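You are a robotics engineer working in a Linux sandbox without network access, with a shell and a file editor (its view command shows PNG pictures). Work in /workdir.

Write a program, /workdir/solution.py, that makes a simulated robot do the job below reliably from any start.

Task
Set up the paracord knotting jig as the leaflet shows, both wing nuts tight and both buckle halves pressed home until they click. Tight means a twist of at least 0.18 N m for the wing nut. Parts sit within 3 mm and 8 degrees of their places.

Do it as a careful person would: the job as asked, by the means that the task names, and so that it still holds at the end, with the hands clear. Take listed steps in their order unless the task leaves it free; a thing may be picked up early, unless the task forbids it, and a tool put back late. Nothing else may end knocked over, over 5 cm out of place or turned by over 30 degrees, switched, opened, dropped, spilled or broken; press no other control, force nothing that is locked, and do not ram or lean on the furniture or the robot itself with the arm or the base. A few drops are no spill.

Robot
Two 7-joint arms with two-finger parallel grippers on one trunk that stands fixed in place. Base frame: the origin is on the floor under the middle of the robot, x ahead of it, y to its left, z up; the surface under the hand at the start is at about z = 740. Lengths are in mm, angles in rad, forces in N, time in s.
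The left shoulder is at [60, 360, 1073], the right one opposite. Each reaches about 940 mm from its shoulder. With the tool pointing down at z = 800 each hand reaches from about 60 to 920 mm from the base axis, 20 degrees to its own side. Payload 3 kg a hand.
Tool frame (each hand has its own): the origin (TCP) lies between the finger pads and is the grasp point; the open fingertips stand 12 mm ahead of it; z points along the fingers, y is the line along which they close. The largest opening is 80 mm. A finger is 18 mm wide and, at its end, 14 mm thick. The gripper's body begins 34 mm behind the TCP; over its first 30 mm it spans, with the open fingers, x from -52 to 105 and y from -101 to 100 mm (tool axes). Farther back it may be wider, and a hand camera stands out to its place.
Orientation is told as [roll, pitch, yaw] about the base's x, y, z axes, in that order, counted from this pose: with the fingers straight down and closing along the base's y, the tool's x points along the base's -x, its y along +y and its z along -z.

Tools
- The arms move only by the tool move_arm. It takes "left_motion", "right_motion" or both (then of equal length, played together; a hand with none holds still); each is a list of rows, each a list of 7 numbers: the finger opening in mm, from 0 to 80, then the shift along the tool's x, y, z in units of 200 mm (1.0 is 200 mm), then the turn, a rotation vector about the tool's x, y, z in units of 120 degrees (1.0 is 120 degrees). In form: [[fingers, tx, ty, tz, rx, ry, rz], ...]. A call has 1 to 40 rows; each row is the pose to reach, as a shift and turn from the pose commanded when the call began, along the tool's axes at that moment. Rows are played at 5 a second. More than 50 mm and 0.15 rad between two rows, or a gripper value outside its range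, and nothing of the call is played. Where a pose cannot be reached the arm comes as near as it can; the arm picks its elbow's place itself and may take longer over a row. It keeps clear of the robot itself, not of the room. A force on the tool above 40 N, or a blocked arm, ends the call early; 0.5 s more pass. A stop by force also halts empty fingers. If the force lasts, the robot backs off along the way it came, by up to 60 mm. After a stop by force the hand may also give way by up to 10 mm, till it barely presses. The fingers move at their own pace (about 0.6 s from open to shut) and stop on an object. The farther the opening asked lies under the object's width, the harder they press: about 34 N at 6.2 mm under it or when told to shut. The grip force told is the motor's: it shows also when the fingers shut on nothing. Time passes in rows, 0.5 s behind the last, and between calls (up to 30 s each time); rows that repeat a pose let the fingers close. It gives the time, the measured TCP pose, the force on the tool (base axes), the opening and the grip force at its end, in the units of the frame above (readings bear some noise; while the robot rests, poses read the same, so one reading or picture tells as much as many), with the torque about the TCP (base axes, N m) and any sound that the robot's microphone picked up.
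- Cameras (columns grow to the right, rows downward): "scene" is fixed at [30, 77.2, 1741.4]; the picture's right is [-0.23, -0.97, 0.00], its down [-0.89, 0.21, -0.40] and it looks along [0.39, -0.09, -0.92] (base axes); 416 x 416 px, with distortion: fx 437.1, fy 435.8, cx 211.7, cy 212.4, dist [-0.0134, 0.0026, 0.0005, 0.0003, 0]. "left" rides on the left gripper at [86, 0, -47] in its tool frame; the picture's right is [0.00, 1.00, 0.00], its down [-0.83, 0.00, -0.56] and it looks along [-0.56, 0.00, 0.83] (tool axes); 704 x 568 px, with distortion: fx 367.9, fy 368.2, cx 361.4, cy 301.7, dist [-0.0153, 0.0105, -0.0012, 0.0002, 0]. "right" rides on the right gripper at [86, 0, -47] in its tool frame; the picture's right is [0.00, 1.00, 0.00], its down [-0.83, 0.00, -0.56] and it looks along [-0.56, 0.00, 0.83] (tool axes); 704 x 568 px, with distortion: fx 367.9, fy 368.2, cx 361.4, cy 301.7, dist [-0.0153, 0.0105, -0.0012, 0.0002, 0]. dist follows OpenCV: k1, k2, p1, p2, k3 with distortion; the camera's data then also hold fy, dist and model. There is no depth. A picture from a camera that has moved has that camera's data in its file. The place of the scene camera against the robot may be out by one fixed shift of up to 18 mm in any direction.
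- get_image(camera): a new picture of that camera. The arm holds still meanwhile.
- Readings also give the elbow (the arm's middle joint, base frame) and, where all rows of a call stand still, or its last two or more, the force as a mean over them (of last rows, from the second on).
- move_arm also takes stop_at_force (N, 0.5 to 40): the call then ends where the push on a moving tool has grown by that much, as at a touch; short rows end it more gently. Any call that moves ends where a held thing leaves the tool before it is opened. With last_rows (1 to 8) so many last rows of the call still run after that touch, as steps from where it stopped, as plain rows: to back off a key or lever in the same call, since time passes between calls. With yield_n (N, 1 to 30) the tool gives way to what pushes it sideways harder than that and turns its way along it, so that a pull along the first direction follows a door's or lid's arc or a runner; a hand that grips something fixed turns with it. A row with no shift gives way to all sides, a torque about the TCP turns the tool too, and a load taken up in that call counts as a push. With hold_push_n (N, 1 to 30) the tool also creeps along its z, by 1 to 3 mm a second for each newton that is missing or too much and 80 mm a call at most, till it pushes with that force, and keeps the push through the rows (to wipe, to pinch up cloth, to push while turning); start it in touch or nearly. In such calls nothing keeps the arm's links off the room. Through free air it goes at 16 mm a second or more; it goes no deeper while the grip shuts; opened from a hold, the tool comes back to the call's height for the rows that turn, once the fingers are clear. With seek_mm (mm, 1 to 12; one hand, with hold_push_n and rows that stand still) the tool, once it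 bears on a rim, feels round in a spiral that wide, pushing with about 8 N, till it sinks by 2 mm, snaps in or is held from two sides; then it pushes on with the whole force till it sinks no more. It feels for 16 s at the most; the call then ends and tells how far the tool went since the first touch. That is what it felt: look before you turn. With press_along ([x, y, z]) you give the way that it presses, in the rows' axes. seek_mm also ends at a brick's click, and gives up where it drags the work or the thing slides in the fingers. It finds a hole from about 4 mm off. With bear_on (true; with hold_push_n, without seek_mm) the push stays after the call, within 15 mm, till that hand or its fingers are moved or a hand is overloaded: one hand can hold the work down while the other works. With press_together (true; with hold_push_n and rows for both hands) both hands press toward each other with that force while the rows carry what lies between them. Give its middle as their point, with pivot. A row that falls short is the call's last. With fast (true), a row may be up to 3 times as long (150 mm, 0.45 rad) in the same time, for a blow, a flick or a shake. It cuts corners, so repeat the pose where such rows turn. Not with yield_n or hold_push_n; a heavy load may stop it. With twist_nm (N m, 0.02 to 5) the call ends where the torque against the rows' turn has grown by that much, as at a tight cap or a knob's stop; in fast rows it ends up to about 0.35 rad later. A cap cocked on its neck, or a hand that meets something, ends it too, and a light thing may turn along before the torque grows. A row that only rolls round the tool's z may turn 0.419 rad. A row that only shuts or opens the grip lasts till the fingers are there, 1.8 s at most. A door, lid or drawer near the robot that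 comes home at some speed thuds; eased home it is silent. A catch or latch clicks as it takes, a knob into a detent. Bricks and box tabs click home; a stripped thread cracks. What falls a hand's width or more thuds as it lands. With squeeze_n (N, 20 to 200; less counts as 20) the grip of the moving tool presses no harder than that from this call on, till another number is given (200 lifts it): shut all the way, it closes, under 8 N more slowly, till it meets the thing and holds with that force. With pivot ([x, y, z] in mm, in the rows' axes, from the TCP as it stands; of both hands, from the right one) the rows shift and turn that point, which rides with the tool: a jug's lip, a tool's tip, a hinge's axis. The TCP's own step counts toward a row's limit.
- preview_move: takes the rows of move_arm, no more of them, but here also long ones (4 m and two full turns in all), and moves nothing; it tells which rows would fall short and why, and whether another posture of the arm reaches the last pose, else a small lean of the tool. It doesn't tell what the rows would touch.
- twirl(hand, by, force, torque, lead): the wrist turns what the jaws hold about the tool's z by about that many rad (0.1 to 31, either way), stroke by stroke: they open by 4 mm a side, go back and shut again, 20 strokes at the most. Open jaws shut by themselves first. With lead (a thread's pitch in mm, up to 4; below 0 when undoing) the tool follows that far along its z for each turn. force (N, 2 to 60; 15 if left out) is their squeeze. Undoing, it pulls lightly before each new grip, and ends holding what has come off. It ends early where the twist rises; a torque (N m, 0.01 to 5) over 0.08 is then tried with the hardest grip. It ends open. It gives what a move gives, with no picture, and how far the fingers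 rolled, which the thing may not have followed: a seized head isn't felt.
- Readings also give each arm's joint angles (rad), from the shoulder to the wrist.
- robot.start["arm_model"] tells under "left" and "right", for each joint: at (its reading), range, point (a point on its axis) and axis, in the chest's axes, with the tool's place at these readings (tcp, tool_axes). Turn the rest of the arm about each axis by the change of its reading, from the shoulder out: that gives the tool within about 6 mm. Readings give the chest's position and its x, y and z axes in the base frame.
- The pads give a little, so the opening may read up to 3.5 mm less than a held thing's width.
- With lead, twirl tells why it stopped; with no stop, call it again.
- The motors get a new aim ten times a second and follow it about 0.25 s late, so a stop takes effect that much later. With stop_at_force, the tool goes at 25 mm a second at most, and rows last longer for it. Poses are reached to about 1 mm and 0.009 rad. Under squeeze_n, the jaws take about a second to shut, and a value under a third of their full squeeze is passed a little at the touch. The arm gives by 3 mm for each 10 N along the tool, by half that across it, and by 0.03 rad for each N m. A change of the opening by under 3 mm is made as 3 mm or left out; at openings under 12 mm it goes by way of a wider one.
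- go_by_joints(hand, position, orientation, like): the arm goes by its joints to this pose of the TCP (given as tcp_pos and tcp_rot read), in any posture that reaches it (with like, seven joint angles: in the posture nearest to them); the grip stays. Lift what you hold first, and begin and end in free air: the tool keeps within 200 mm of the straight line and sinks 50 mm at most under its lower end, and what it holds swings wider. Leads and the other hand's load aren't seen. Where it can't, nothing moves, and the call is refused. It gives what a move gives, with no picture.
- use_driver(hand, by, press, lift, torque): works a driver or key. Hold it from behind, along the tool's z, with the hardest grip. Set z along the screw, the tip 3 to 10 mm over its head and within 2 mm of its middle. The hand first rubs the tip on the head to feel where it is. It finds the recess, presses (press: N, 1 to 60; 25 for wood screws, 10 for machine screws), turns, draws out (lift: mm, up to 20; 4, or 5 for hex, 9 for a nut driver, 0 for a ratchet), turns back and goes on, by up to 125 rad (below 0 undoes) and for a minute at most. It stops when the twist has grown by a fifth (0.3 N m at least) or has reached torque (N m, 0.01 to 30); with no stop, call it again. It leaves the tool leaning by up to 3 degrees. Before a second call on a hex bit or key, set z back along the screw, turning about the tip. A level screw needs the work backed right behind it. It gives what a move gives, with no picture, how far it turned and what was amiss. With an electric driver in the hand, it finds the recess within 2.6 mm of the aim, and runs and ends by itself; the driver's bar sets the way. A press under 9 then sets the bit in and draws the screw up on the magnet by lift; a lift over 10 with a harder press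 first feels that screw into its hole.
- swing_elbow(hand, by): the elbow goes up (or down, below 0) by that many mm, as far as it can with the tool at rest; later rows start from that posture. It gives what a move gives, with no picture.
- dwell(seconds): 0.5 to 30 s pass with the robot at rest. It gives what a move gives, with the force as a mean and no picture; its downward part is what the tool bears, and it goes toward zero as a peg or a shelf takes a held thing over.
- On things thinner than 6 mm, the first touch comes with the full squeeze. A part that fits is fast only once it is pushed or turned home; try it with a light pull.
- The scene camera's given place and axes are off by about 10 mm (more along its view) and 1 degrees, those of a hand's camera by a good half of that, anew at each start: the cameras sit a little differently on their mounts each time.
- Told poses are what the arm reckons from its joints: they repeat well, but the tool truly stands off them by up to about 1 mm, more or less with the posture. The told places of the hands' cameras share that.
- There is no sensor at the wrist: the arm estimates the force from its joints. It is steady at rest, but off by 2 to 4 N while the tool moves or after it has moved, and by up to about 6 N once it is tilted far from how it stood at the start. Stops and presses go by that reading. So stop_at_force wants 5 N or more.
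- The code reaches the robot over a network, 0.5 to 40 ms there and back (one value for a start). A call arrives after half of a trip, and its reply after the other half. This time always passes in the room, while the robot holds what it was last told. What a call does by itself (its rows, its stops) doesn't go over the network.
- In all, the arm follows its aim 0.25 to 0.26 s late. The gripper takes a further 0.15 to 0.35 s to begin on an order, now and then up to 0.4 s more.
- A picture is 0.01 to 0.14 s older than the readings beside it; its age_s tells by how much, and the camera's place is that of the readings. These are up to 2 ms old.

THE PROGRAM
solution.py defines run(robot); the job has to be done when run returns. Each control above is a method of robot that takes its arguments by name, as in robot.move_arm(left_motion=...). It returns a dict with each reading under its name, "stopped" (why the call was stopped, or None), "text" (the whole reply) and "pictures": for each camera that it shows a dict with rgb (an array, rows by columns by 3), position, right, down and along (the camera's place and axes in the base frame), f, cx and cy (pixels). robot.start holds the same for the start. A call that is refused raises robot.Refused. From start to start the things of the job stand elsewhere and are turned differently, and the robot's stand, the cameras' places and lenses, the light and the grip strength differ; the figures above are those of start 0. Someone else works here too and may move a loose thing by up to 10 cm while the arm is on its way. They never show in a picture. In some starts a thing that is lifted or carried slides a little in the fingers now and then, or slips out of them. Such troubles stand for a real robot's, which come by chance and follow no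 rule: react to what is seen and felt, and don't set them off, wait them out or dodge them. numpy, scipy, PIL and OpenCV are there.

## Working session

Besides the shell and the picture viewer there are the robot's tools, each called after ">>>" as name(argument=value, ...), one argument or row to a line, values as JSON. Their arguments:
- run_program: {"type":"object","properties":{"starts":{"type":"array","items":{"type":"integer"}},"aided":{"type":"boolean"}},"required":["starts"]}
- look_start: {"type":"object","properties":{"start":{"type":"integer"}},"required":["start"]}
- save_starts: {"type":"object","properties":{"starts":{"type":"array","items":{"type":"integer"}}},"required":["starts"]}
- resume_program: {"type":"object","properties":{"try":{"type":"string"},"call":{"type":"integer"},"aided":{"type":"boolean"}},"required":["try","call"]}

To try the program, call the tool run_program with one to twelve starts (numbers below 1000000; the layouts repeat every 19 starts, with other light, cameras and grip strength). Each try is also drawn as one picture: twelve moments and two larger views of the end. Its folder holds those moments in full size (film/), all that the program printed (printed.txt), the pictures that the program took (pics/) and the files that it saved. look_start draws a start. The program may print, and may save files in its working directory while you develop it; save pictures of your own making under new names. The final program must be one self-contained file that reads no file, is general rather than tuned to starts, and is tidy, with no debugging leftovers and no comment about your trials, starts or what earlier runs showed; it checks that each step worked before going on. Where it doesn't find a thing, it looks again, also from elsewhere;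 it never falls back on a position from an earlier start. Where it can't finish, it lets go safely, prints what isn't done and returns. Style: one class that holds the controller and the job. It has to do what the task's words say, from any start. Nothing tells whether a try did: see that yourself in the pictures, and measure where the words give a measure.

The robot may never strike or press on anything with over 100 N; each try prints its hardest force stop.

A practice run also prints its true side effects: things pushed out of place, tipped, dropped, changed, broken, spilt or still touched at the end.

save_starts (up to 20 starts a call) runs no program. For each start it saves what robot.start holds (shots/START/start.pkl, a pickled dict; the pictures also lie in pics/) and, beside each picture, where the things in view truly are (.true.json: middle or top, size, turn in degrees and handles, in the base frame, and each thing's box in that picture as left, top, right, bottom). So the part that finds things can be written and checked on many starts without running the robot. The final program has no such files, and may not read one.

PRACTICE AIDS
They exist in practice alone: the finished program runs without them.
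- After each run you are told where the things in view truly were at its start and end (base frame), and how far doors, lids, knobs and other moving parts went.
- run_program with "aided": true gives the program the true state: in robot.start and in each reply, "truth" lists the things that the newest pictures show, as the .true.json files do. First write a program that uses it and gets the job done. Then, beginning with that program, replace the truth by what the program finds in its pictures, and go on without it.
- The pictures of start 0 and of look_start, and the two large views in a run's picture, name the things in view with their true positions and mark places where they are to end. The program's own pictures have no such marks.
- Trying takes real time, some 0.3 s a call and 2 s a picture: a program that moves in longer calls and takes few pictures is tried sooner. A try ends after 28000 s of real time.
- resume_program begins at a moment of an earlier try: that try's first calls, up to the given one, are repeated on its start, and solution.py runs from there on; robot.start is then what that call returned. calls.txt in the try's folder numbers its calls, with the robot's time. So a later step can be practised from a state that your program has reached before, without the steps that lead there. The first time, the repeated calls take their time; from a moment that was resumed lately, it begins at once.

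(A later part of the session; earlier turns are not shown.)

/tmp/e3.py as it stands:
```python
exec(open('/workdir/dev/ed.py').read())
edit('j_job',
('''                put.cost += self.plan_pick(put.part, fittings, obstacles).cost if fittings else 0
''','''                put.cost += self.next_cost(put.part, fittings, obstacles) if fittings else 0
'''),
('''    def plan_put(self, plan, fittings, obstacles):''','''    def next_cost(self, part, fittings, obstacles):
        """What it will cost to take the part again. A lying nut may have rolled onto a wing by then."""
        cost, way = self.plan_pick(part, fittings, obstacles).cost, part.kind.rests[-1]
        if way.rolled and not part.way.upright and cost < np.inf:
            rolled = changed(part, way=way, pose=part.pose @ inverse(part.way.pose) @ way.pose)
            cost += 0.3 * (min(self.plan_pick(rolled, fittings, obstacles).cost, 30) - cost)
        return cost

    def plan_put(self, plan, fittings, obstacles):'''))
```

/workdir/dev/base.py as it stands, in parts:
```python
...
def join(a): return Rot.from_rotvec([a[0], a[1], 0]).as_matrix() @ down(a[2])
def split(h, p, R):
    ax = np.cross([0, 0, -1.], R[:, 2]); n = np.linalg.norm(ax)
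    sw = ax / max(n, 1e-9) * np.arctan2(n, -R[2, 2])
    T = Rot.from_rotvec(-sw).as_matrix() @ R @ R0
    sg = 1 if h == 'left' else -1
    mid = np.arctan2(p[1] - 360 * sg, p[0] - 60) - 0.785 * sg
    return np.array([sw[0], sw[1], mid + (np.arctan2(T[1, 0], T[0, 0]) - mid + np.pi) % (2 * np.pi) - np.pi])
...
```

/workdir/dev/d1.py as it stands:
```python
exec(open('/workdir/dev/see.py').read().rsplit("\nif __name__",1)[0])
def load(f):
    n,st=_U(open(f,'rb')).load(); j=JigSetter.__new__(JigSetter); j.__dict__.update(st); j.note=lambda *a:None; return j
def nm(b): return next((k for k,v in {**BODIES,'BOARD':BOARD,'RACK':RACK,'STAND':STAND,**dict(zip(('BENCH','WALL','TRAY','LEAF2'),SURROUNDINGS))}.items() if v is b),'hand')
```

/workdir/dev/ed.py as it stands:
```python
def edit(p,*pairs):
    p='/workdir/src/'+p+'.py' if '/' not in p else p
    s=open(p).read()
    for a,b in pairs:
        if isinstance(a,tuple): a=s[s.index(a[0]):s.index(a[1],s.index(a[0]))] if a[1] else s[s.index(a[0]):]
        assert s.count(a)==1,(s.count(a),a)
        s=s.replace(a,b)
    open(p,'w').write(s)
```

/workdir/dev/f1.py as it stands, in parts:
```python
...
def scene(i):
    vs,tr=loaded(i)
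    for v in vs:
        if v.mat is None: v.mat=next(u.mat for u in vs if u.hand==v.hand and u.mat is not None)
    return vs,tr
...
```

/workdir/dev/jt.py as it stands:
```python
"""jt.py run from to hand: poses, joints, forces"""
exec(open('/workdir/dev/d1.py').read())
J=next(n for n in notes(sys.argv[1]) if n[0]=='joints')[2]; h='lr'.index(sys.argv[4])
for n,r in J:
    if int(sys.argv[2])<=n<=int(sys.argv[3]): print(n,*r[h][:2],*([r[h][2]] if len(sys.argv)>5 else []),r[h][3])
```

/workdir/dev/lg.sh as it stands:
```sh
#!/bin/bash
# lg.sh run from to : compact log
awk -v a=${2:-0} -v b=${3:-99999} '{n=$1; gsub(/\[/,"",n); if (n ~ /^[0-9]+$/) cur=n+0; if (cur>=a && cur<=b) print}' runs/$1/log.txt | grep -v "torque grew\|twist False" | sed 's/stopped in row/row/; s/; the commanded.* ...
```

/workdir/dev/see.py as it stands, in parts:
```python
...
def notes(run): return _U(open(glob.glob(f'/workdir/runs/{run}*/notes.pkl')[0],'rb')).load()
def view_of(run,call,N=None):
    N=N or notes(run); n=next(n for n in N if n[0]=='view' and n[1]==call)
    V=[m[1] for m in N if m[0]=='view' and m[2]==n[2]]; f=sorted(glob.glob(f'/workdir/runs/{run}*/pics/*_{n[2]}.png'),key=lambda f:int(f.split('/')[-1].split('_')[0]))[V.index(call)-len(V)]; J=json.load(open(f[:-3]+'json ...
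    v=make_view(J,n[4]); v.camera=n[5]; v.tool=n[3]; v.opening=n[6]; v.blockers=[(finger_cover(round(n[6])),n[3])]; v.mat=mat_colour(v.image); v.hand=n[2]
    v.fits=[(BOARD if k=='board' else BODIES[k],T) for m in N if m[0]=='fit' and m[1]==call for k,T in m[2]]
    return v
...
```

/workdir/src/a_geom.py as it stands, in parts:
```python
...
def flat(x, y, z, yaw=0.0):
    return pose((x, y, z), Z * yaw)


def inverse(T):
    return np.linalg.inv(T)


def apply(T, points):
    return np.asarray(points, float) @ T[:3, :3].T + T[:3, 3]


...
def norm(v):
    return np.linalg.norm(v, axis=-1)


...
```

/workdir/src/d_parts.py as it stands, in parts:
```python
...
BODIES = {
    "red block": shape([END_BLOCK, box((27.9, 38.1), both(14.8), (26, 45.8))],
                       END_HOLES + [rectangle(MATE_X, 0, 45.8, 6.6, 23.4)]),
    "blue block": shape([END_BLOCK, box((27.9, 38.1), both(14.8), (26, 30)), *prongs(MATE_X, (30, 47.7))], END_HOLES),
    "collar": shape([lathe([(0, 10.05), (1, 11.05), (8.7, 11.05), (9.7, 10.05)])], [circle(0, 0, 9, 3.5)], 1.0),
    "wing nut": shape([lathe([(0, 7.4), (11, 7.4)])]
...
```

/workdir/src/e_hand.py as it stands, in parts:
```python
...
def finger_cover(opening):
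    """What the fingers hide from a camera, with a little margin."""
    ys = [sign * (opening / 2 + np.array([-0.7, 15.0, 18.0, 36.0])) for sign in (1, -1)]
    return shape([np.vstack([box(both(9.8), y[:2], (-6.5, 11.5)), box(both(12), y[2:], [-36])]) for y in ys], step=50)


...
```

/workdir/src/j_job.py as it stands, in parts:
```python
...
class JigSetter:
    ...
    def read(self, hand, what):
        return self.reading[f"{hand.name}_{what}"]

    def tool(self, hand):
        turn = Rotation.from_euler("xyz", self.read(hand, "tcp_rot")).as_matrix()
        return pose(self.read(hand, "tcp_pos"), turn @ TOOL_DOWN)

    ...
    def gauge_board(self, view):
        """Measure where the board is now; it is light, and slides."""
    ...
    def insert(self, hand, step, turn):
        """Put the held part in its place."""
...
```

```bash
cd /workdir && dev/lg.sh 041_start70 95 146 | cut -c1-260; echo ------; dev/lg.sh 041_start75 133 240 | cut -c1-330; python dev/jt.py 041_start75 134 165 l
```

```text
 98 189.2 mouth False 39.8
 99 190.7 lower 30.1 [0.4 -0.22 -30.1 ]
 100 193.0 feel 17.7 [0.22 0.16 -17.7 ]
 [101 move_arm] the right went: [-4.1, -5.4, -1.3]
 101 211.1 feel -1.4 [6.05 4.24 1.39]
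 105 214.7 board 0.73 [-2.4 -4.14 0. ] [0. 0. -0.6]
 105 214.7 shows 0.47 0.99 [-0.8 0.5 0.1] [0. -0.1 1.7]
 105 214.7 == 2 collar
 105 214.7 plan collar [635. 295. 740.] left cost 3.00 lean 0.00 yaw -0.52
 119 239.8 load 0.7 [-0.88 -0.03 0.65] [0. 0.2 -0. ] 1.1
 123 246.4 mouth True 17.57
 123 246.4 lower 17.57 [0.23 0.04 -17.57]
 124 248.8 feel 17.27 [-0.33 0.33 -17.26]
 [125 move_arm] the left went: [-3.0, 0.5, -1.6]
 125 265.5 feel 15.57 [2.21 -1.4 -15.57]
 [126 move_arm] the left went: [-5.4, 3.3, -7.4] / row 3 (left hand): sank
 126 273.2 feel 8.27 [8.15 -3.15 -8.29]
 130 276.2 load 0.57 [-4.66 0.02 1.29] [-0. -22.9 -0. ] 5.4
 133 282.4 mouth True 15.06
 133 282.4 lower 15.06 [6.18 -0.26 -13.74]
 134 284.7 feel 14.96 [5.88 -0.12 -13.76]
 [135 move_arm] the left went: [-6.3, 1.6, -12.6] / row 3 (left hand): sank
 135 295.6 feel 2.36 [5.96 -3.43 -0.07]
 139 298.6 board 0.48 [0.62 2.17 0. ] [0. 0. 0.6]
 145 305.6 board 0.7 [2.58 -1.88 0. ] [0. 0. -0.7]
 145 305.6 board 0.83 [5.12 0.31 0. ] [0. 0. 0.]
Trouble: the collar is not in its place
------
 133 247.2 shows 0.78 1.0 [-0.2 -1.2 0.7] [0.3 -0. -0. ]
 133 247.2 == 4 wing nut
 133 247.2 plan wing nut [619. 318. 747.] left cost 4.09 lean 0.50 yaw -1.99
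 136 255.3 confirm 0.32 [-2.91 -2.03] True
 [142 move_arm] left hand out of reach, approached as far as the arm can: row 17 (row 17: joint 6, 7 at its end (1 is at the shoulder); short by 23.0 
Trouble: the left arm is at the end of its reach
 [144 move_arm] left hand out of reach, approached as far as the arm can: row 3 (row 3: joint 6, 7 at its end (1 is at the shoulder); short by 9.0 mm 
 [145 move_arm] left hand out of reach, approached as far as the arm can: row 16 (row 16: joint 5, 6 at its end (1 is at the shoulder); short by 3.0 m
Trouble: the left arm is at the end of its reach
 [147 move_arm] left hand out of reach, approached as far as the arm can: row 3 (row 3: joint 5, 6 at its end (1 is at the shoulder); short by 8.0 mm 
 [148 move_arm] left hand out of reach, approached as far as the arm can: row 12 (row 12: joint 5, 6 at its end (1 is at the shoulder); short by 6.0 m
Trouble: the left arm is at the end of its reach
 [150 move_arm] left hand out of reach, approached as far as the arm can: row 2 (row 2: joint 5, 6 at its end (1 is at the shoulder); short by 8.0 mm 
 [158 move_arm] left hand out of reach, approached as far as the arm can: row 10 (row 10: joint 5 at its end (1 is at the shoulder); short by 8.0 mm a
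 187 335.8 place wing nut 0.24 [-2.38 2.38 0. ]
 187 335.8 place wing nut 0.23 [-2.52 3.38 0. ]
 187 335.8 stock [509. 25.] 2 rod73 spa70 bal69 ora65 pur67 peg60 peg53 peg53 peg47 fid84 rod54 rod53 rod50 rod48 win58 win50 MISSING []
 187 335.8 == 4 wing nut
 187 335.8 plan wing nut [405. -98. 749.] right cost 6.03 lean 0.50 yaw -0.69
 [198 move_arm] right hand out of reach, approached as far as the arm can: row 24 (row 24: the arm would meet the other arm; short by 3.0 mm and 0.035
Trouble: the right arm is at the end of its reach
 [200 move_arm] right hand out of reach, approached as far as the arm can: row 3 (row 3: the arm would meet the other arm; short by 7.0 mm and 0.0 rad
 234 452.6 place wing nut 0.18 [-2.18 -2.45 0. ]
 234 452.6 place wing nut 0.21 [-1.19 3.8 4. ]
 234 452.6 stock [510. 26.] 2 rod71 spa69 bal70 ora64 pur58 peg58 peg55 peg49 peg47 fid67 rod61 rod61 rod59 rod47 win52 win51 MISSING []
 234 452.6 == 4 wing nut
 234 452.6 plan wing nut [348. -67. 749.] right cost 4.21 lean -0.52 yaw 1.65
134 [626.9, 336.3, 825.8] [0.0, -0.499, -1.988] [0.9, 1.0, -1.5]
135 [627.0, 336.2, 826.8] [-0.002, -0.499, -1.988] [0.9, 0.7, -1.7]
137 [626.0, 333.1, 786.3] [-0.002, -0.501, -2.077] [1.1, 0.0, -1.1]
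138 [626.0, 333.3, 756.5] [-0.002, -0.501, -2.077] [0.7, 0.5, -1.8]
139 [626.0, 333.3, 756.3] [-0.004, -0.501, -2.077] [0.7, 0.7, -1.8]
140 [625.8, 333.2, 777.9] [-0.004, -0.501, -2.077] [0.2, 0.4, -2.6]
141 [625.8, 333.3, 815.7] [-0.004, -0.499, -2.077] [0.3, 0.1, -1.0]
142 [348.4, -46.1, 875.3] [0.078, 0.827, -3.061] [1.1, -0.5, 1.7]
143 [348.5, -46.0, 875.3] [0.08, 0.827, -3.059] [0.9, -0.5, 1.8]
144 [348.9, -44.1, 888.2] [0.108, 0.831, -3.049] [-0.2, -0.1, -0.8]
145 [339.4, -56.2, 838.6] [0.604, -0.169, -1.157] [2.6, -0.6, 0.1]
146 [339.3, -56.2, 838.6] [0.604, -0.169, -1.157] [2.5, -0.6, 0.1]
147 [339.7, -54.9, 851.5] [0.607, -0.176, -1.159] [-0.5, -0.3, -0.2]
148 [364.4, 109.4, 849.4] [0.178, -0.454, 0.305] [2.2, 0.1, -0.9]
149 [364.2, 109.2, 849.3] [0.178, -0.454, 0.305] [2.2, 0.3, -0.9]
150 [364.2, 110.9, 854.8] [0.169, -0.457, 0.309] [2.2, -0.9, 0.0]
151 [330.2, -65.5, 802.1] [0.0, -0.506, -0.002] [1.3, -0.5, 0.1]
152 [330.0, -65.3, 782.2] [0.002, -0.504, -0.002] [0.3, -1.4, -0.9]
153 [330.9, -66.0, 781.4] [-0.005, -0.497, 0.002] [0.5, -2.0, -1.0]
154 [330.2, -65.4, 781.0] [0.002, -0.504, -0.002] [1.6, -1.6, -0.9]
155 [330.6, -65.6, 756.8] [0.002, -0.504, -0.002] [0.8, 0.5, 0.9]
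156 [330.6, -65.6, 756.8] [0.002, -0.504, -0.002] [0.8, 0.5, 1.1]
157 [330.9, -64.1, 817.0] [0.002, -0.504, -0.002] [1.7, -0.8, 0.0]
158 [381.2, 196.4, 937.4] [0.002, -0.244, 0.0] [1.1, -1.0, -0.6]
159 [319.8, 499.9, 1049.8] [-0.002, -0.002, 0.003] [0.4, 0.2, -0.5]
160 [320.2, 499.6, 1049.9] [-0.003, -0.002, 0.001] [0.4, 0.1, -0.6]
161 [320.1, 499.6, 1049.8] [-0.003, -0.002, 0.001] [0.4, 0.1, -0.6]
162 [310.5, 134.1, 970.4] [0.005, 0.421, 0.0] [1.1, 1.9, -0.5]
163 [310.6, 134.1, 970.3] [0.004, 0.421, 0.0] [2.0, 1.5, -0.7]
165 [310.7, 394.7, 969.8] [-0.002, 0.421, -0.002] [2.4, 1.4, -0.6]
```

```bash
cd /workdir && cat dev/jt.py; cat > dev/jj.py <<'E'
import sys; sys.path.insert(0,'/workdir/dev')
import pickle,numpy as np
class U(pickle.Unpickler):
    def persistent_load(s,p): return p
run,a,b,h=sys.argv[1],int(sys.argv[2]),int(sys.argv[3]),sys.argv[4]
N=U(open(f'/workdir/runs/{run}/notes.pkl','rb')).load()
for n,r in N[-1][2]:
    if a<=n<=b:
        for i in ([0,1] if h=='b' else [h=='r']): print(n,'lr'[i],np.round(r[i][0]),np.round(r[i][1],2),np.round(r[i][2],2))
E
python dev/jj.py 041_start75 134 160 l; python dev/jj.py 041_start75 186 205 b; grep -n "out of reach" runs/041_start75/log.txt | cut -c1-300; sed -n 140,144p runs/041_start75/calls.txt | cut -c1-300
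```

```text
"""jt.py run from to hand: poses, joints, forces"""
exec(open('/workdir/dev/d1.py').read())
J=next(n for n in notes(sys.argv[1]) if n[0]=='joints')[2]; h='lr'.index(sys.argv[4])
for n,r in J:
    if int(sys.argv[2])<=n<=int(sys.argv[3]): print(n,*r[h][:2],*([r[h][2]] if len(sys.argv)>5 else []),r[h][3])
134 l [627. 336. 826.] [ 0.   -0.5  -1.99] [ 0.36  0.62 -0.48  1.92  0.82  1.1  -2.6 ]
135 l [627. 336. 827.] [-0.   -0.5  -1.99] [ 0.37  0.62 -0.48  1.92  0.81  1.1  -2.6 ]
137 l [626. 333. 786.] [-0.   -0.5  -2.08] [ 0.36  0.72 -0.45  1.87  0.83  1.1  -2.69]
138 l [626. 333. 756.] [-0.   -0.5  -2.08] [ 0.33  0.78 -0.42  1.84  0.85  1.06 -2.71]
139 l [626. 333. 756.] [-0.   -0.5  -2.08] [ 0.33  0.78 -0.42  1.84  0.85  1.06 -2.71]
140 l [626. 333. 778.] [-0.   -0.5  -2.08] [ 0.34  0.73 -0.43  1.86  0.82  1.08 -2.69]
141 l [626. 333. 816.] [-0.   -0.5  -2.08] [ 0.37  0.65 -0.48  1.89  0.79  1.13 -2.66]
142 l [348. -46. 875.] [ 0.08  0.83 -3.06] [ 1.85  0.66 -0.48  2.19  1.94 -0.58 -3.66]
143 l [348. -46. 875.] [ 0.08  0.83 -3.06] [ 1.85  0.66 -0.48  2.19  1.94 -0.58 -3.66]
144 l [349. -44. 888.] [ 0.11  0.83 -3.05] [ 1.87  0.61 -0.51  2.23  1.9  -0.57 -3.63]
145 l [339. -56. 839.] [ 0.6  -0.17 -1.16] [ 1.84  0.82 -0.67  1.86  2.86 -0.57 -2.66]
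146 l [339. -56. 839.] [ 0.6  -0.17 -1.16] [ 1.84  0.82 -0.67  1.86  2.86 -0.57 -2.66]
147 l [340. -55. 852.] [ 0.61 -0.18 -1.16] [ 1.85  0.79 -0.68  1.87  2.84 -0.58 -2.65]
148 l [364. 109. 849.] [ 0.18 -0.45  0.3 ] [ 1.59  0.58 -0.65  2.17  2.88 -0.57 -1.55]
149 l [364. 109. 849.] [ 0.18 -0.45  0.3 ] [ 1.59  0.58 -0.65  2.17  2.88 -0.57 -1.55]
150 l [364. 111. 855.] [ 0.17 -0.46  0.31] [ 1.61  0.56 -0.66  2.19  2.87 -0.57 -1.54]
151 l [330. -66. 802.] [ 0.   -0.51 -0.  ] [ 1.6   0.74 -0.35  1.92  2.55 -0.47 -1.27]
152 l [330. -65. 782.] [ 0.  -0.5 -0. ] [ 1.61  0.78 -0.35  1.91  2.54 -0.45 -1.24]
153 l [331. -66. 781.] [-0.  -0.5  0. ] [ 1.6   0.78 -0.35  1.9   2.54 -0.44 -1.24]
154 l [330. -65. 781.] [ 0.  -0.5 -0. ] [ 1.61  0.79 -0.35  1.9   2.54 -0.44 -1.24]
155 l [331. -66. 757.] [ 0.  -0.5 -0. ] [ 1.61  0.85 -0.35  1.88  2.53 -0.41 -1.2 ]
156 l [331. -66. 757.] [ 0.  -0.5 -0. ] [ 1.61  0.85 -0.35  1.88  2.53 -0.41 -1.2 ]
157 l [331. -64. 817.] [ 0.  -0.5 -0. ] [ 1.56  0.69 -0.31  1.94  2.5  -0.5  -1.24]
158 l [381. 196. 937.] [ 0.   -0.24  0.  ] [ 0.91  0.01 -0.3   2.41  2.87 -0.53 -2.31]
159 l [ 320.  500. 1050.] [-0. -0.  0.] [-0.23 -0.84 -0.26  2.83 -0.21  1.14 -0.31]
160 l [ 320.  500. 1050.] [-0. -0.  0.] [-0.23 -0.84 -0.26  2.83 -0.21  1.14 -0.31]
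186 l [ 320.  500. 1050.] [ 0. -0.  0.] [-0.22 -0.85 -0.26  2.83 -0.21  1.14 -0.31]
186 r [ 460. -105.  969.] [0.   0.42 0.  ] [0.22 0.13 0.28 2.15 0.18 1.24 0.42]
188 l [ 320.  500. 1050.] [ 0. -0.  0.] [-0.22 -0.85 -0.26  2.83 -0.21  1.14 -0.31]
188 r [387. -88. 827.] [ 0.04 -0.53 -0.7 ] [ 2.18  0.66 -1.15  2.66  0.28  0.27  1.51]
189 l [ 320.  500. 1050.] [ 0. -0.  0.] [-0.22 -0.85 -0.26  2.83 -0.21  1.14 -0.31]
189 r [387. -88. 827.] [ 0.04 -0.53 -0.7 ] [ 2.18  0.66 -1.15  2.66  0.28  0.27  1.51]
191 l [ 320.  500. 1050.] [ 0. -0.  0.] [-0.22 -0.85 -0.26  2.83 -0.21  1.14 -0.31]
191 r [388. -87. 787.] [ 0.04 -0.52 -0.66] [ 2.01  0.71 -0.96  2.64  0.31  0.15  1.5 ]
192 l [ 320.  500. 1050.] [ 0. -0.  0.] [-0.22 -0.85 -0.26  2.83 -0.21  1.14 -0.31]
192 r [388. -86. 787.] [ 0.04 -0.53 -0.65] [ 2.01  0.72 -0.96  2.64  0.31  0.15  1.5 ]
193 l [ 320.  500. 1050.] [ 0. -0.  0.] [-0.22 -0.85 -0.26  2.83 -0.21  1.14 -0.31]
193 r [387. -85. 788.] [ 0.04 -0.52 -0.66] [ 2.01  0.71 -0.96  2.64  0.31  0.16  1.5 ]
194 l [ 320.  500. 1050.] [ 0. -0.  0.] [-0.22 -0.85 -0.26  2.83 -0.21  1.14 -0.31]
194 r [388. -86. 757.] [ 0.05 -0.53 -0.67] [ 1.9   0.77 -0.83  2.6   0.34  0.08  1.52]
195 l [ 320.  500. 1050.] [ 0. -0.  0.] [-0.22 -0.85 -0.26  2.83 -0.21  1.14 -0.31]
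195 r [388. -86. 757.] [ 0.05 -0.53 -0.67] [ 1.9   0.77 -0.83  2.6   0.34  0.08  1.52]
196 l [ 320.  500. 1050.] [0. 0. 0.] [-0.22 -0.84 -0.26  2.83 -0.21  1.14 -0.31]
196 r [387. -86. 778.] [ 0.05 -0.53 -0.67] [ 1.98  0.73 -0.92  2.63  0.32  0.12  1.5 ]
197 l [ 320.  500. 1050.] [0. 0. 0.] [-0.22 -0.84 -0.26  2.83 -0.21  1.14 -0.31]
197 r [386. -88. 817.] [ 0.05 -0.53 -0.67] [ 2.13  0.67 -1.1   2.67  0.3   0.21  1.48]
198 l [ 320.  500. 1050.] [ 0. -0.  0.] [-0.22 -0.85 -0.26  2.83 -0.21  1.14 -0.31]
198 r [307. 162. 847.] [-0.21  0.83  1.83] [ 1.76  0.84 -0.55  1.61 -0.21  1.39 -0.57]
199 l [ 320.  500. 1050.] [ 0. -0.  0.] [-0.22 -0.84 -0.26  2.83 -0.21  1.14 -0.31]
199 r [307. 162. 847.] [-0.21  0.83  1.83] [ 1.76  0.84 -0.55  1.61 -0.21  1.38 -0.57]
200 l [ 320.  500. 1050.] [ 0. -0.  0.] [-0.22 -0.84 -0.26  2.83 -0.21  1.14 -0.31]
200 r [307. 163. 862.] [-0.21  0.83  1.84] [ 2.19  1.25 -1.18  1.61  0.4   1.44 -0.99]
201 l [ 320.  500. 1050.] [ 0. -0.  0.] [-0.22 -0.85 -0.26  2.83 -0.21  1.14 -0.31]
201 r [ 373. -117.  800.] [-0.01 -0.5  -1.04] [ 2.4   1.31 -1.23  2.52  1.18  0.92  1.2 ]
202 l [ 320.  500. 1050.] [ 0. -0.  0.] [-0.22 -0.85 -0.26  2.83 -0.21  1.14 -0.31]
202 r [ 373. -117.  781.] [ 0.   -0.5  -1.05] [ 2.37  1.31 -1.18  2.51  1.22  0.88  1.21]
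203 l [ 320.  500. 1050.] [ 0. -0.  0.] [-0.22 -0.85 -0.26  2.83 -0.21  1.14 -0.31]
203 r [ 375. -116.  780.] [ 0.   -0.5  -1.05] [ 2.36  1.32 -1.18  2.5   1.22  0.88  1.2 ]
204 l [ 320.  500. 1050.] [ 0. -0.  0.] [-0.22 -0.85 -0.26  2.83 -0.21  1.14 -0.31]
204 r [ 375. -116.  757.] [ 0.   -0.5  -1.05] [ 2.33  1.34 -1.12  2.47  1.27  0.86  1.2 ]
205 l [ 320.  500. 1050.] [ 0. -0.  0.] [-0.22 -0.85 -0.26  2.83 -0.21  1.14 -0.31]
205 r [ 375. -116.  757.] [ 0.   -0.5  -1.05] [ 2.33  1.34 -1.12  2.47  1.27  0.86  1.2 ]
35:   [142 move_arm] left hand out of reach, approached as far as the arm can: row 17 (row 17: joint 6, 7 at its end (1 is at the shoulder); short by 23.0 mm and 0.087 rad)
37:   [144 move_arm] left hand out of reach, approached as far as the arm can: row 3 (row 3: joint 6, 7 at its end (1 is at the shoulder); short by 9.0 mm and 0.017 rad)
38:   [145 move_arm] left hand out of reach, approached as far as the arm can: row 16 (row 16: joint 5, 6 at its end (1 is at the shoulder); short by 3.0 mm and 0.07 rad)
40:   [147 move_arm] left hand out of reach, approached as far as the arm can: row 3 (row 3: joint 5, 6 at its end (1 is at the shoulder); short by 8.0 mm and 0.017 rad)
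41:   [148 move_arm] left hand out of reach, approached as far as the arm can: row 12 (row 12: joint 5, 6 at its end (1 is at the shoulder); short by 6.0 mm and 0.07 rad)
43:   [150 move_arm] left hand out of reach, approached as far as the arm can: row 2 (row 2: joint 5, 6 at its end (1 is at the shoulder); short by 8.0 mm and 0.0 rad)
44:   [158 move_arm] left hand out of reach, approached as far as the arm can: row 10 (row 10: joint 5 at its end (1 is at the shoulder); short by 8.0 mm and 0.017 rad)
50:   [198 move_arm] right hand out of reach, approached as far as the arm can: row 24 (row 24: the arm would meet the other arm; short by 3.0 mm and 0.035 rad)
52:   [200 move_arm] right hand out of reach, approached as far as the arm can: row 3 (row 3: the arm would meet the other arm; short by 7.0 mm and 0.0 rad)
140 262.4 s move_arm
141 263.4 s move_arm
142 267.8 s move_arm
143 268.5 s move_arm
144 269.8 s move_arm
```

```bash
cd /workdir && dev/lg.sh 041_start70 219 243 | cut -c1-200; dev/lg.sh 041_start70 365 392 | cut -c1-200;  dev/lg.sh 041_start70 422 431 | cut -c1-200; dev/lg.sh 041_start70 460 500 | cut -c1-200; cat dev/pics.py; grep -n get_image runs/041_start70/calls.txt | awk '$1+0>215 && $1+0<245' 
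```

```text
 219 444.1 shows 0.93 1.0 [-0. 0.3 0. ] [0. -0. -0.]
 219 444.1 == 4 wing nut
 219 444.1 plan wing nut [382. -62. 748.] right cost 3.45 lean 0.00 yaw 0.05
 232 475.0 plan wing nut [407. 19. 748.] right cost 6.75 lean 0.18 yaw -0.00
 235 482.0 confirm 0.54 [2.53 1.62] False
 235 482.0 plan wing nut [409. 21. 748.] right cost 10.39 lean 0.18 yaw -0.04
 241 492.7 width 25.7 34.5 [392.7 21. 755. ]
Trouble: the right hand missed the wing nut
 365 783.9 == 5 wing nut
 365 783.9 plan wing nut [408. 180. 749.] right cost 6.29 lean -0.52 yaw 2.97
 381 819.9 plan wing nut [335. 108. 748.] right cost 7.04 lean 0.18 yaw 1.57
 384 823.8 confirm 0.56 [-2.93 1.19] False
 384 823.8 plan wing nut [332. 109. 748.] right cost 10.84 lean 0.18 yaw 1.61
 [391 move_arm] row 3 (right hand): the held thing left the tool
Trouble: the right hand did not get there: row 3 (right hand): the held thing left the tool
 422 881.4 place wing nut 0.21 [-3.19 3.01 0. ]
 422 881.4 stock [505. -33.] 2 rod78 spa74 bal69 ora71 pur67 peg61 peg57 peg56 peg50 fid84 rod60 rod57 rod48 rod46 win58 MISSING []
 422 881.4 == 5 wing nut
 422 881.4 plan wing nut [333. 106. 749.] right cost 12.35 lean 0.18 yaw 1.34
 427 920.3 touch 2.41
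 429 922.2 width 26.0 35.4 [326.9 86.7 760. ]
Trouble: the right hand missed the wing nut
 460 968.1 place wing nut 0.21 [-3.27 2.86 0. ]
 460 968.1 stock [505. -33.] 2 rod72 spa72 bal75 ora68 pur65 peg60 peg54 peg53 peg53 fid80 rod59 rod58 rod55 rod50 win53 MISSING []
 460 968.1 == 5 wing nut
 460 968.1 plan wing nut [334. 107. 748.] right cost 13.31 lean 0.18 yaw 1.73
 473 1019.4 plan wing nut [355. 97. 740.] left cost 6.13 lean 0.00 yaw -2.09
 478 1030.6 confirm 0.03 [4.89 -4.84] True
 478 1030.6 plan wing nut [409. 164. 743.] left cost 15.39 lean 0.00 yaw -0.00
 481 1066.7 confirm 0.44 [-2.12 -0.19] True
 491 1083.8 plan wing nut [395. -3. 740.] left cost 4.17 lean 0.00 yaw -1.57
 494 1088.7 confirm 0.34 [2.44 2.48] True
"""pics.py run:call[:depth,radius] ... nearest view at or before the call"""
exec(open('/workdir/dev/d1.py').read())
ims=[]
for a in sys.argv[1:]:
    run,c,*z=a.split(':'); N=notes(run); c=max(n[1] for n in N if n[0]=='view' and n[1]<=int(c)); v=view_of(run,c,N)
    d,r=map(float,z[0].split(',')) if z else (0,0)
    im=draw(v,v.fits,apply(v.tool,(0,0,d)),r=r,z=200/r) if z else cv2.resize(draw(v,v.fits,None,z=1),(496,400)); im=np.ascontiguousarray(im)
    cv2.putText(im,f'{run} {c}',(3,14),0,0.5,(255,255,0)); ims.append(im)
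sheet(ims,min(len(ims),4),'/workdir/dev/v/a.png')
219:219 444.1 s get_image
222:222 453.3 s get_image
235:235 482.1 s get_image
238:238 486.7 s get_image
```

```bash
cd /workdir && python dev/pics.py 041_start70:235:70,60 041_start70:238:70,60 041_start70:384:70,60 041_start70:387:70,60 041_start70:425:70,60 041_start70:463:70,60 041_start70:478:70,90 041_start70:481:70,60 2>&1 | tail -3
```

```text
(no output)
```

View /workdir/dev/v/a.png

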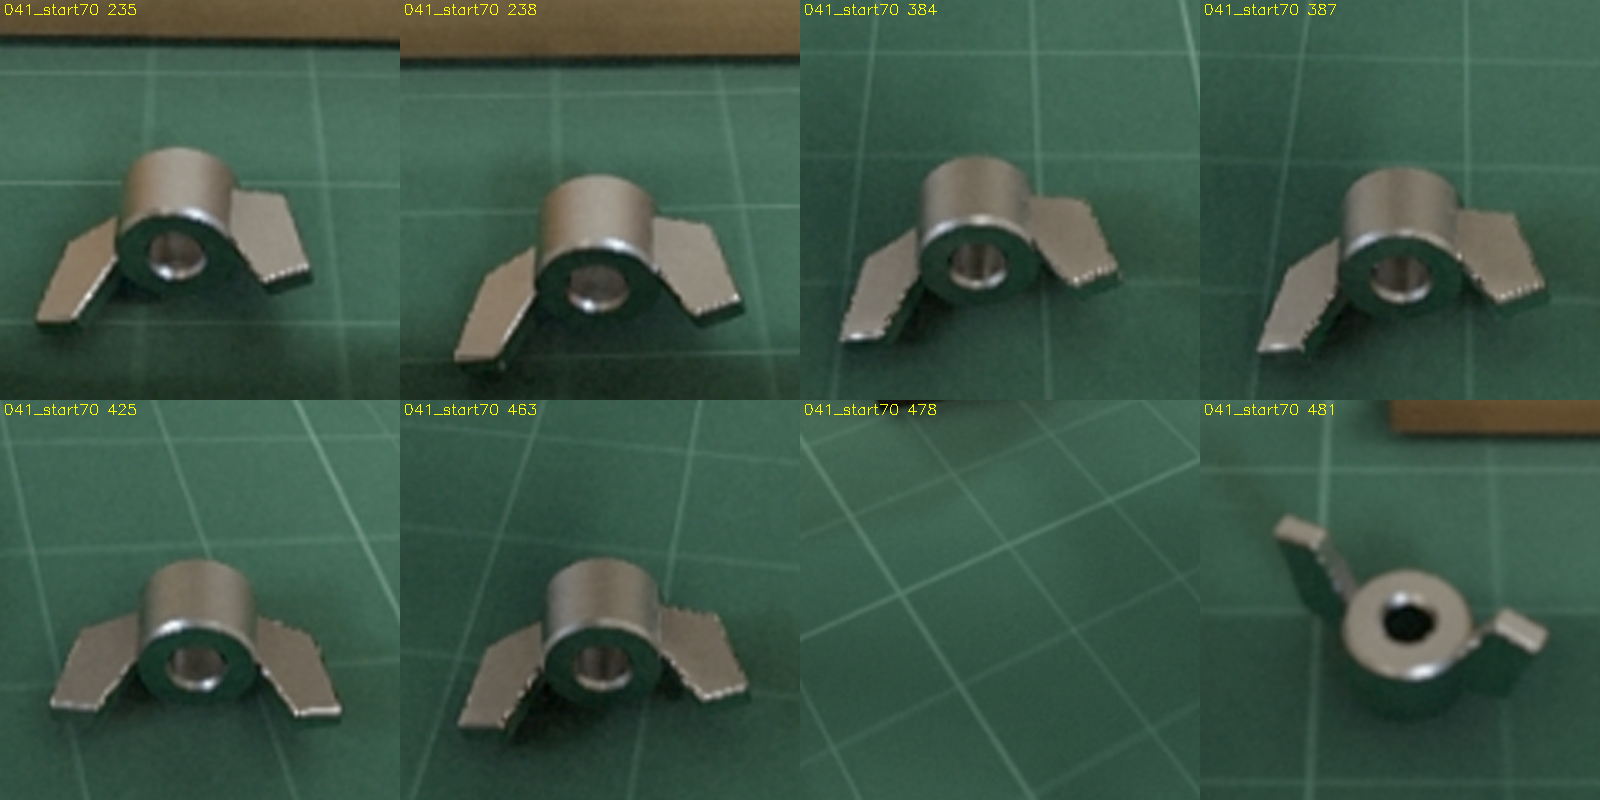

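```bash
cd /workdir && ls -d runs/03[2-9]* runs/04* | tr '\n' ' '; echo; for r in runs/03[357]_* runs/041*; do echo -n "$r: "; grep -c ^Trouble $r/log.txt | tr '\n' ' '; grep ^Trouble $r/log.txt | cut -c10-60 | sort | uniq -c | awk '{$1=$1};1' | tr '\n' ';'; echo; done; grep -l preview dev/*.py; grep -rh "preview" runs/*/printed.txt | head
```

```text
runs/032_start0 runs/032_start2 runs/032_start4 runs/032_start5 runs/032_start6 runs/032_start7 runs/033_start10 runs/033_start15 runs/033_start16 runs/033_start6 runs/033_start8 runs/033_start9 runs/034_start16 runs/035_start19 runs/035_start20 runs/035_start22 runs/035_start30 runs/035_start31 runs/035_start32 runs/035_start33 runs/035_start36 runs/035_start37 runs/036_start20 runs/036_start22 runs/036_start33 runs/036_start36 runs/037_start39 runs/037_start41 runs/037_start51 runs/037_start55 runs/037_start56 runs/038_start51 runs/039_start51 runs/040_start56 runs/040_start59 runs/040_start64 runs/040_start68 runs/041_start69 runs/041_start70 runs/041_start71 runs/041_start75 
runs/033_start10: 1 1 the board is not where it was;
runs/033_start15: 2 1 the peg cannot be reached;1 the rod does not sit in the left hand;
runs/033_start16: 8 3 the fid cannot be reached;4 the fid was not found;1 the right hand did not get there: stopped in row 30;
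runs/033_start6: 3 2 the left hand did not get there: stopped in row 1 (;1 the right hand did not get there: stopped in row 1;
runs/033_start8: 6 1 the fingers met something on the way to the purple;1 the left hand missed the wing nut;1 the right hand missed the wing nut;3 the wing nut cannot be reached;
runs/033_start9: 3 1 the fingers met something on the way to the blue bl;1 the right hand did not get there: stopped in row 16;1 the right hand did not get there: stopped in row 2;
runs/035_start19: 12 7 its place cannot be reached;2 no clear way for the right hand;1 the right hand did not get there: stopped in row 12;1 the right hand missed the collar;1 the wing nut cannot be reached;
runs/035_start20: 8 8 its place cannot be reached;
runs/035_start22: 8 8 its place cannot be reached;
runs/035_start30: 3 1 the fingers met something on the way to the purple;1 the left hand missed the wing nut;1 the rod block sits too badly in the fingers;
runs/035_start31: 9 1 the fingers met something on the way to the purple;1 the left hand did not get there: stopped in row 8 (;1 the right hand did not get there: stopped in row 14;3 the right hand did not get there: stopped in row 8;1 the rod cannot be reached;2 the rod was not found;
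runs/035_start32: 8 8 its place cannot be reached;
runs/035_start33: 10 6 the fid cannot be reached;1 the fid was not found;1 the left hand did not get there: stopped in row 4 (;1 the peg does not go into its place;1 the right hand did not get there: stopped in row 15;
runs/035_start36: 8 8 its place cannot be reached;
runs/035_start37: 8 8 its place cannot be reached;
runs/037_start39: 4 1 the left hand did not get there: stopped in row 2 (;1 the left hand did not get there: stopped in row 3 (;1 the left hand did not get there: stopped in row 4 (;1 the right hand did not get there: stopped in row 4;
runs/037_start41: 1 1 the left arm is at the end of its reach;
runs/037_start51: 8 8 the wing nut cannot be reached;
runs/037_start55: 4 1 the left hand did not get there: stopped in row 3 (;1 the left hand did not get there: stopped in row 4 (;1 the right hand did not get there: stopped in row 2;1 the right hand missed the wing nut;
runs/037_start56: 8 8 the left arm is at the end of its reach;
runs/041_start69: 0 
runs/041_start70: 4 1 the collar is not in its place;1 the right hand did not get there: stopped in row 3;2 the right hand missed the wing nut;
runs/041_start71: 0 
runs/041_start75: 4 3 the left arm is at the end of its reach;1 the right arm is at the end of its reach;
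dev/e3.py
```

```bash
cd /workdir && cat > dev/st4.py <<'E'
import sys,glob,re,collections
S=collections.defaultdict(list)
for r in sorted(sum([glob.glob(f'/workdir/runs/{p}_start*') for p in sys.argv[1:]],[])):
    kind=None;seq=[]
    for l in open(r+'/log.txt').read().splitlines()+['0 0 == 99 end']:
        w=l.split()
        if len(w)>3 and w[2]=='==':
            if kind and seq: S[kind].append((r[-11:],seq))
            kind=' '.join(w[4:]);seq=[]
        elif len(w)>3 and w[2] in('mouth','lower','feel'): seq.append(w[2][0]+(w[3][0] if w[2]=='mouth' else '%.0f'%float(w[3])))
for k,v in S.items():
    odd=[(r,' '.join(s)) for r,s in v if len(s)>2]
    print(k,len(v),len(odd)); 
    for o in odd: print('    ',*o)
E
python dev/st4.py 033 035 037 041
```

```text
red block 24 0
blue block 24 2
     037_start41 mF l30 f30 f0
     041_start70 mF l30 f18 f-1
collar 49 5
     037_start39 mT l17 f3
     037_start56 mF l3 f0
     041_start69 mT l17 f1
     041_start70 mT l18 f17 f16 f8 mT l15 f15 f2
     041_start70 mF l3 f-1
wing nut 35 0
orange buckle 17 0
purple buckle 17 0
rod block 18 3
     033_start15 l13 f5 f4 l15 f9 f7 l14 f0
     /033_start6 l14 f8 f-1
     035_start30 l13 f6 f5
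ball 17 0
rod 68 0
spacer 17 0
peg 69 3
     /033_start9 l18 f14 f1
     035_start33 l15 f12 f12 l12 f10 f10 l10 f10 f9
     035_start33 l15 f12 f-2
fid 15 1
     033_start10 l15 f15 f-7
```

```bash
cd /workdir && python dev/pics.py 041_start70:95:40,90 041_start70:119:30,50 041_start70:130:30,50 041_start70:139:60,70 2>&1 | tail -3; grep -n -A3 preview dev/e3.py | head -20; dev/lg.sh 041_start70 78 100 | cut -c1-200
```

```text
21:    r=robot.preview_move(left_motion=x.rows(h,[(H-zr*d,Rr) for d in (60,50,40,35,30,25,20,15,10,5,0,-5)],30))
22-    print(r['text'])
23-    x.go(h,H-zr*60,Rr)
24-    x.pic('left'); x.pic('right'); x.pic('scene')
 81 158.4 plan blue block [340. 105. 740.] right cost 1.47 lean 0.00 yaw 1.05
 94 182.0 load 0.83 [-0.74 -0.01 -0.23] [0.1 0.1 -0. ] 0.6
 98 189.2 mouth False 39.8
 99 190.7 lower 30.1 [0.4 -0.22 -30.1 ]
 100 193.0 feel 17.7 [0.22 0.16 -17.7 ]
```

View /workdir/dev/v/a.png

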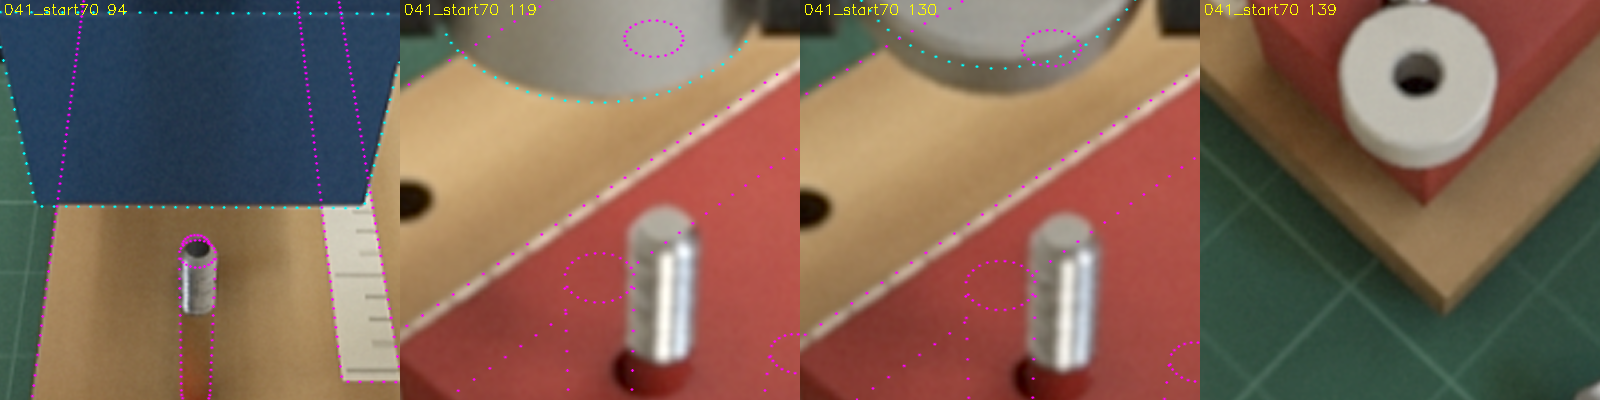

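```bash
cd /workdir && cat dev/d1.py | head -60; cat dev/t25.py; cat dev/ed.py
```

```text
exec(open('/workdir/dev/see.py').read().rsplit("\nif __name__",1)[0])
def load(f):
    n,st=_U(open(f,'rb')).load(); j=JigSetter.__new__(JigSetter); j.__dict__.update(st); j.note=lambda *a:None; return j
def nm(b): return next((k for k,v in {**BODIES,'BOARD':BOARD,'RACK':RACK,'STAND':STAND,**dict(zip(('BENCH','WALL','TRAY','LEAF2'),SURROUNDINGS))}.items() if v is b),'hand')
"""t25.py run:ck ... plan from a checkpoint"""
exec(open('/workdir/dev/d1.py').read())
for a in sys.argv[1:]:
    run,ck=a.split(':'); j=load(f'/workdir/runs/{run}/ck{ck}.pkl'); t=time.time(); j.mishaps=[]
    try:
        p=j.plan_fetch(j.open_steps()[0]); T=p.part.pose@p.turn@p.grip.pose
        print(a,p.part.kind.name,p.part.pose[:3,3].round(),p.hand.name,'cost',round(p.cost,1),'w',round(p.grip.width,1),p.grip.narrowest,'open',round(p.opening),'tool',T[:3,3].round(),attitude(p.hand.side,T)[0].round(2),'fit' if p.fitting else ('put',p.put.pose[:3,3].round(),round(p.put.cost,1)),round(time.time()-t))
    except RuntimeError as e: print(a,e,round(time.time()-t))
def edit(p,*pairs):
    p='/workdir/src/'+p+'.py' if '/' not in p else p
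    s=open(p).read()
    for a,b in pairs:
        if isinstance(a,tuple): a=s[s.index(a[0]):s.index(a[1],s.index(a[0]))] if a[1] else s[s.index(a[0]):]
        assert s.count(a)==1,(s.count(a),a)
        s=s.replace(a,b)
    open(p,'w').write(s)
```

```bash
cd /workdir && cat dev/see.py | head -50
cat > dev/t30.py <<'E'
"""t30.py run...: does gauge_board recover from a wrong known pose?"""
exec(open('/workdir/dev/d1.py').read())
import glob
rng=np.random.default_rng(0); tot=0; bad=[]; t0=time.time()
for run in sys.argv[1:]:
    N=notes(run); cks=sorted(int(re.findall(r'ck(\d+)',f)[0]) for f in glob.glob(f'/workdir/runs/{run}/ck*.pkl'))
    for n in N:
        if n[0]!='fit' or rng.random()>0.45: continue
        c=n[1]; ck=max(k for k in cks if k<c); j=load(f'/workdir/runs/{run}/ck{ck}.pkl')
        def gauge(T):
            v=view_of(run,c,N); v.blockers=[(finger_cover(round(v.opening)),v.tool)]+[(BODIES[a],U) for a,U in n[2][:-1]]
            j.scene.board=T; sc=[]; j.note=lambda tag,s,*a: sc.append(s)
            try: j.gauge_board(v)
            except RuntimeError: pass
            return j.scene.board,sc[-1]
        B0=j.scene.board; ref,s0=gauge(B0); d0=(inverse(B0)@ref)[:2,3]
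        if norm(d0)>2.5: print(run,c,'moved',d0.round(1),round(s0,2))
        for k in range(2):
            P=flat(*rng.normal(0,[8,4]),0,rng.normal(0,0.012)); T,s=gauge(ref@P); tot+=1
            e=norm((apply(T,apply(inverse(ref),n[2][-1][1][:3,3]*0+view_of(run,c,N).tool[:3,3]))-view_of(run,c,N).tool[:3,3])[:2])
            if e>1: bad.append(c); print('  ',run,c,'pert',P[:2,3].round(1),'err',round(e,1),round(s,2),'ref',round(s0,2))
print(len(bad),'of',tot,round(time.time()-t0))
E
export OMP_NUM_THREADS=1 OPENBLAS_NUM_THREADS=1; python dev/t30.py 041_start70 041_start69 041_start71 2>&1 | tail -40
```

```text
"""see.py run call[:x,y,r] ... : pictures of a run (turned upright), with the fitted outlines"""
exec(open('/workdir/dev/lib.py').read()); CFG={}
exec(open('/workdir/dev/harness.py').read())
def notes(run): return _U(open(glob.glob(f'/workdir/runs/{run}*/notes.pkl')[0],'rb')).load()
def view_of(run,call,N=None):
    N=N or notes(run); n=next(n for n in N if n[0]=='view' and n[1]==call)
    V=[m[1] for m in N if m[0]=='view' and m[2]==n[2]]; f=sorted(glob.glob(f'/workdir/runs/{run}*/pics/*_{n[2]}.png'),key=lambda f:int(f.split('/')[-1].split('_')[0]))[V.index(call)-len(V)]; J=json.load(open(f[:-3]+'json')); J['rgb']=cv2.imread(f)[:,:,::-1]
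    v=make_view(J,n[4]); v.camera=n[5]; v.tool=n[3]; v.opening=n[6]; v.blockers=[(finger_cover(round(n[6])),n[3])]; v.mat=mat_colour(v.image); v.hand=n[2]
    v.fits=[(BOARD if k=='board' else BODIES[k],T) for m in N if m[0]=='fit' and m[1]==call for k,T in m[2]]
    return v
if __name__=='__main__':
    run=sys.argv[1]; N=notes(run); ims=[]
    for a in sys.argv[2:]:
        c,*z=a.split(':'); raw=c.endswith('r'); v=view_of(run,int(c.rstrip('r')),N); it=[] if raw else v.fits
        if z:
            d,r=map(float,z[0].split(',')); im=draw(v,it,apply(v.tool,(0,0,d)),r=r,z=250/r)
        else: im=draw(v,it,None,z=1)
        cv2.putText(im,a,(3,14),0,0.5,(255,255,0)); ims.append(im)
    sheet(ims,min(len(ims),4 if ims[0].shape[1]<600 else 3),'/workdir/dev/v/a.png')
   041_start70 211 pert [-18.6  -0.9] err 21.5 0.65 ref 0.88
   041_start70 285 pert [ 8.3 -0.5] err 8.1 0.63 ref 0.83
   041_start70 291 pert [-5.9 -3.7] err 1.9 0.54 ref 0.66
   041_start70 339 pert [-10.1   6.1] err 8.6 0.55 ref 0.67
   041_start70 339 pert [6.3 1.1] err 10.6 0.49 ref 0.67
   041_start70 510 pert [-10.3   1.6] err 13.6 0.58 ref 0.74
   041_start70 612 pert [-17.6   0.2] err 14.0 0.67 ref 0.82
   041_start70 612 pert [ 8.  -2.5] err 8.1 0.71 ref 0.82
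   041_start70 798 pert [-8.7 -5.1] err 13.4 0.65 ref 0.89
   041_start70 842 pert [12.6 -1.7] err 8.2 0.73 ref 0.83
   041_start70 908 pert [-8.6  3.5] err 10.3 0.69 ref 0.83
   041_start69 137 pert [11.4  2.9] err 6.6 0.61 ref 0.83
   041_start69 137 pert [9.3 3.2] err 5.5 0.62 ref 0.83
   041_start69 178 pert [-11.4  -0.5] err 8.0 0.71 ref 0.86
   041_start69 178 pert [-11.4   1. ] err 8.0 0.69 ref 0.86
   041_start69 230 pert [8.3 5.6] err 12.4 0.54 ref 0.74
   041_start69 397 pert [-11.9   1.2] err 10.1 0.71 ref 0.86
   041_start69 458 pert [-1.9  7.3] err 10.5 0.59 ref 0.83
   041_start69 476 pert [8.5 0.2] err 4.3 0.55 ref 0.84
   041_start69 601 pert [-10.5   4.3] err 8.5 0.73 ref 0.88
   041_start71 284 pert [10.9  4. ] err 9.4 0.55 ref 0.76
   041_start71 292 pert [9.6 6.4] err 5.8 0.64 ref 0.81
   041_start71 468 pert [14.1  0.8] err 10.2 0.58 ref 0.77
   041_start71 468 pert [20.4 -1.3] err 22.7 0.56 ref 0.77
   041_start71 530 pert [-8.5 -1.4] err 13.0 0.65 ref 0.88
   041_start71 589 pert [-11.3  -3.3] err 14.6 0.68 ref 0.83
   041_start71 589 pert [ 8.3 -3.1] err 5.4 0.72 ref 0.83
27 of 66 33
```

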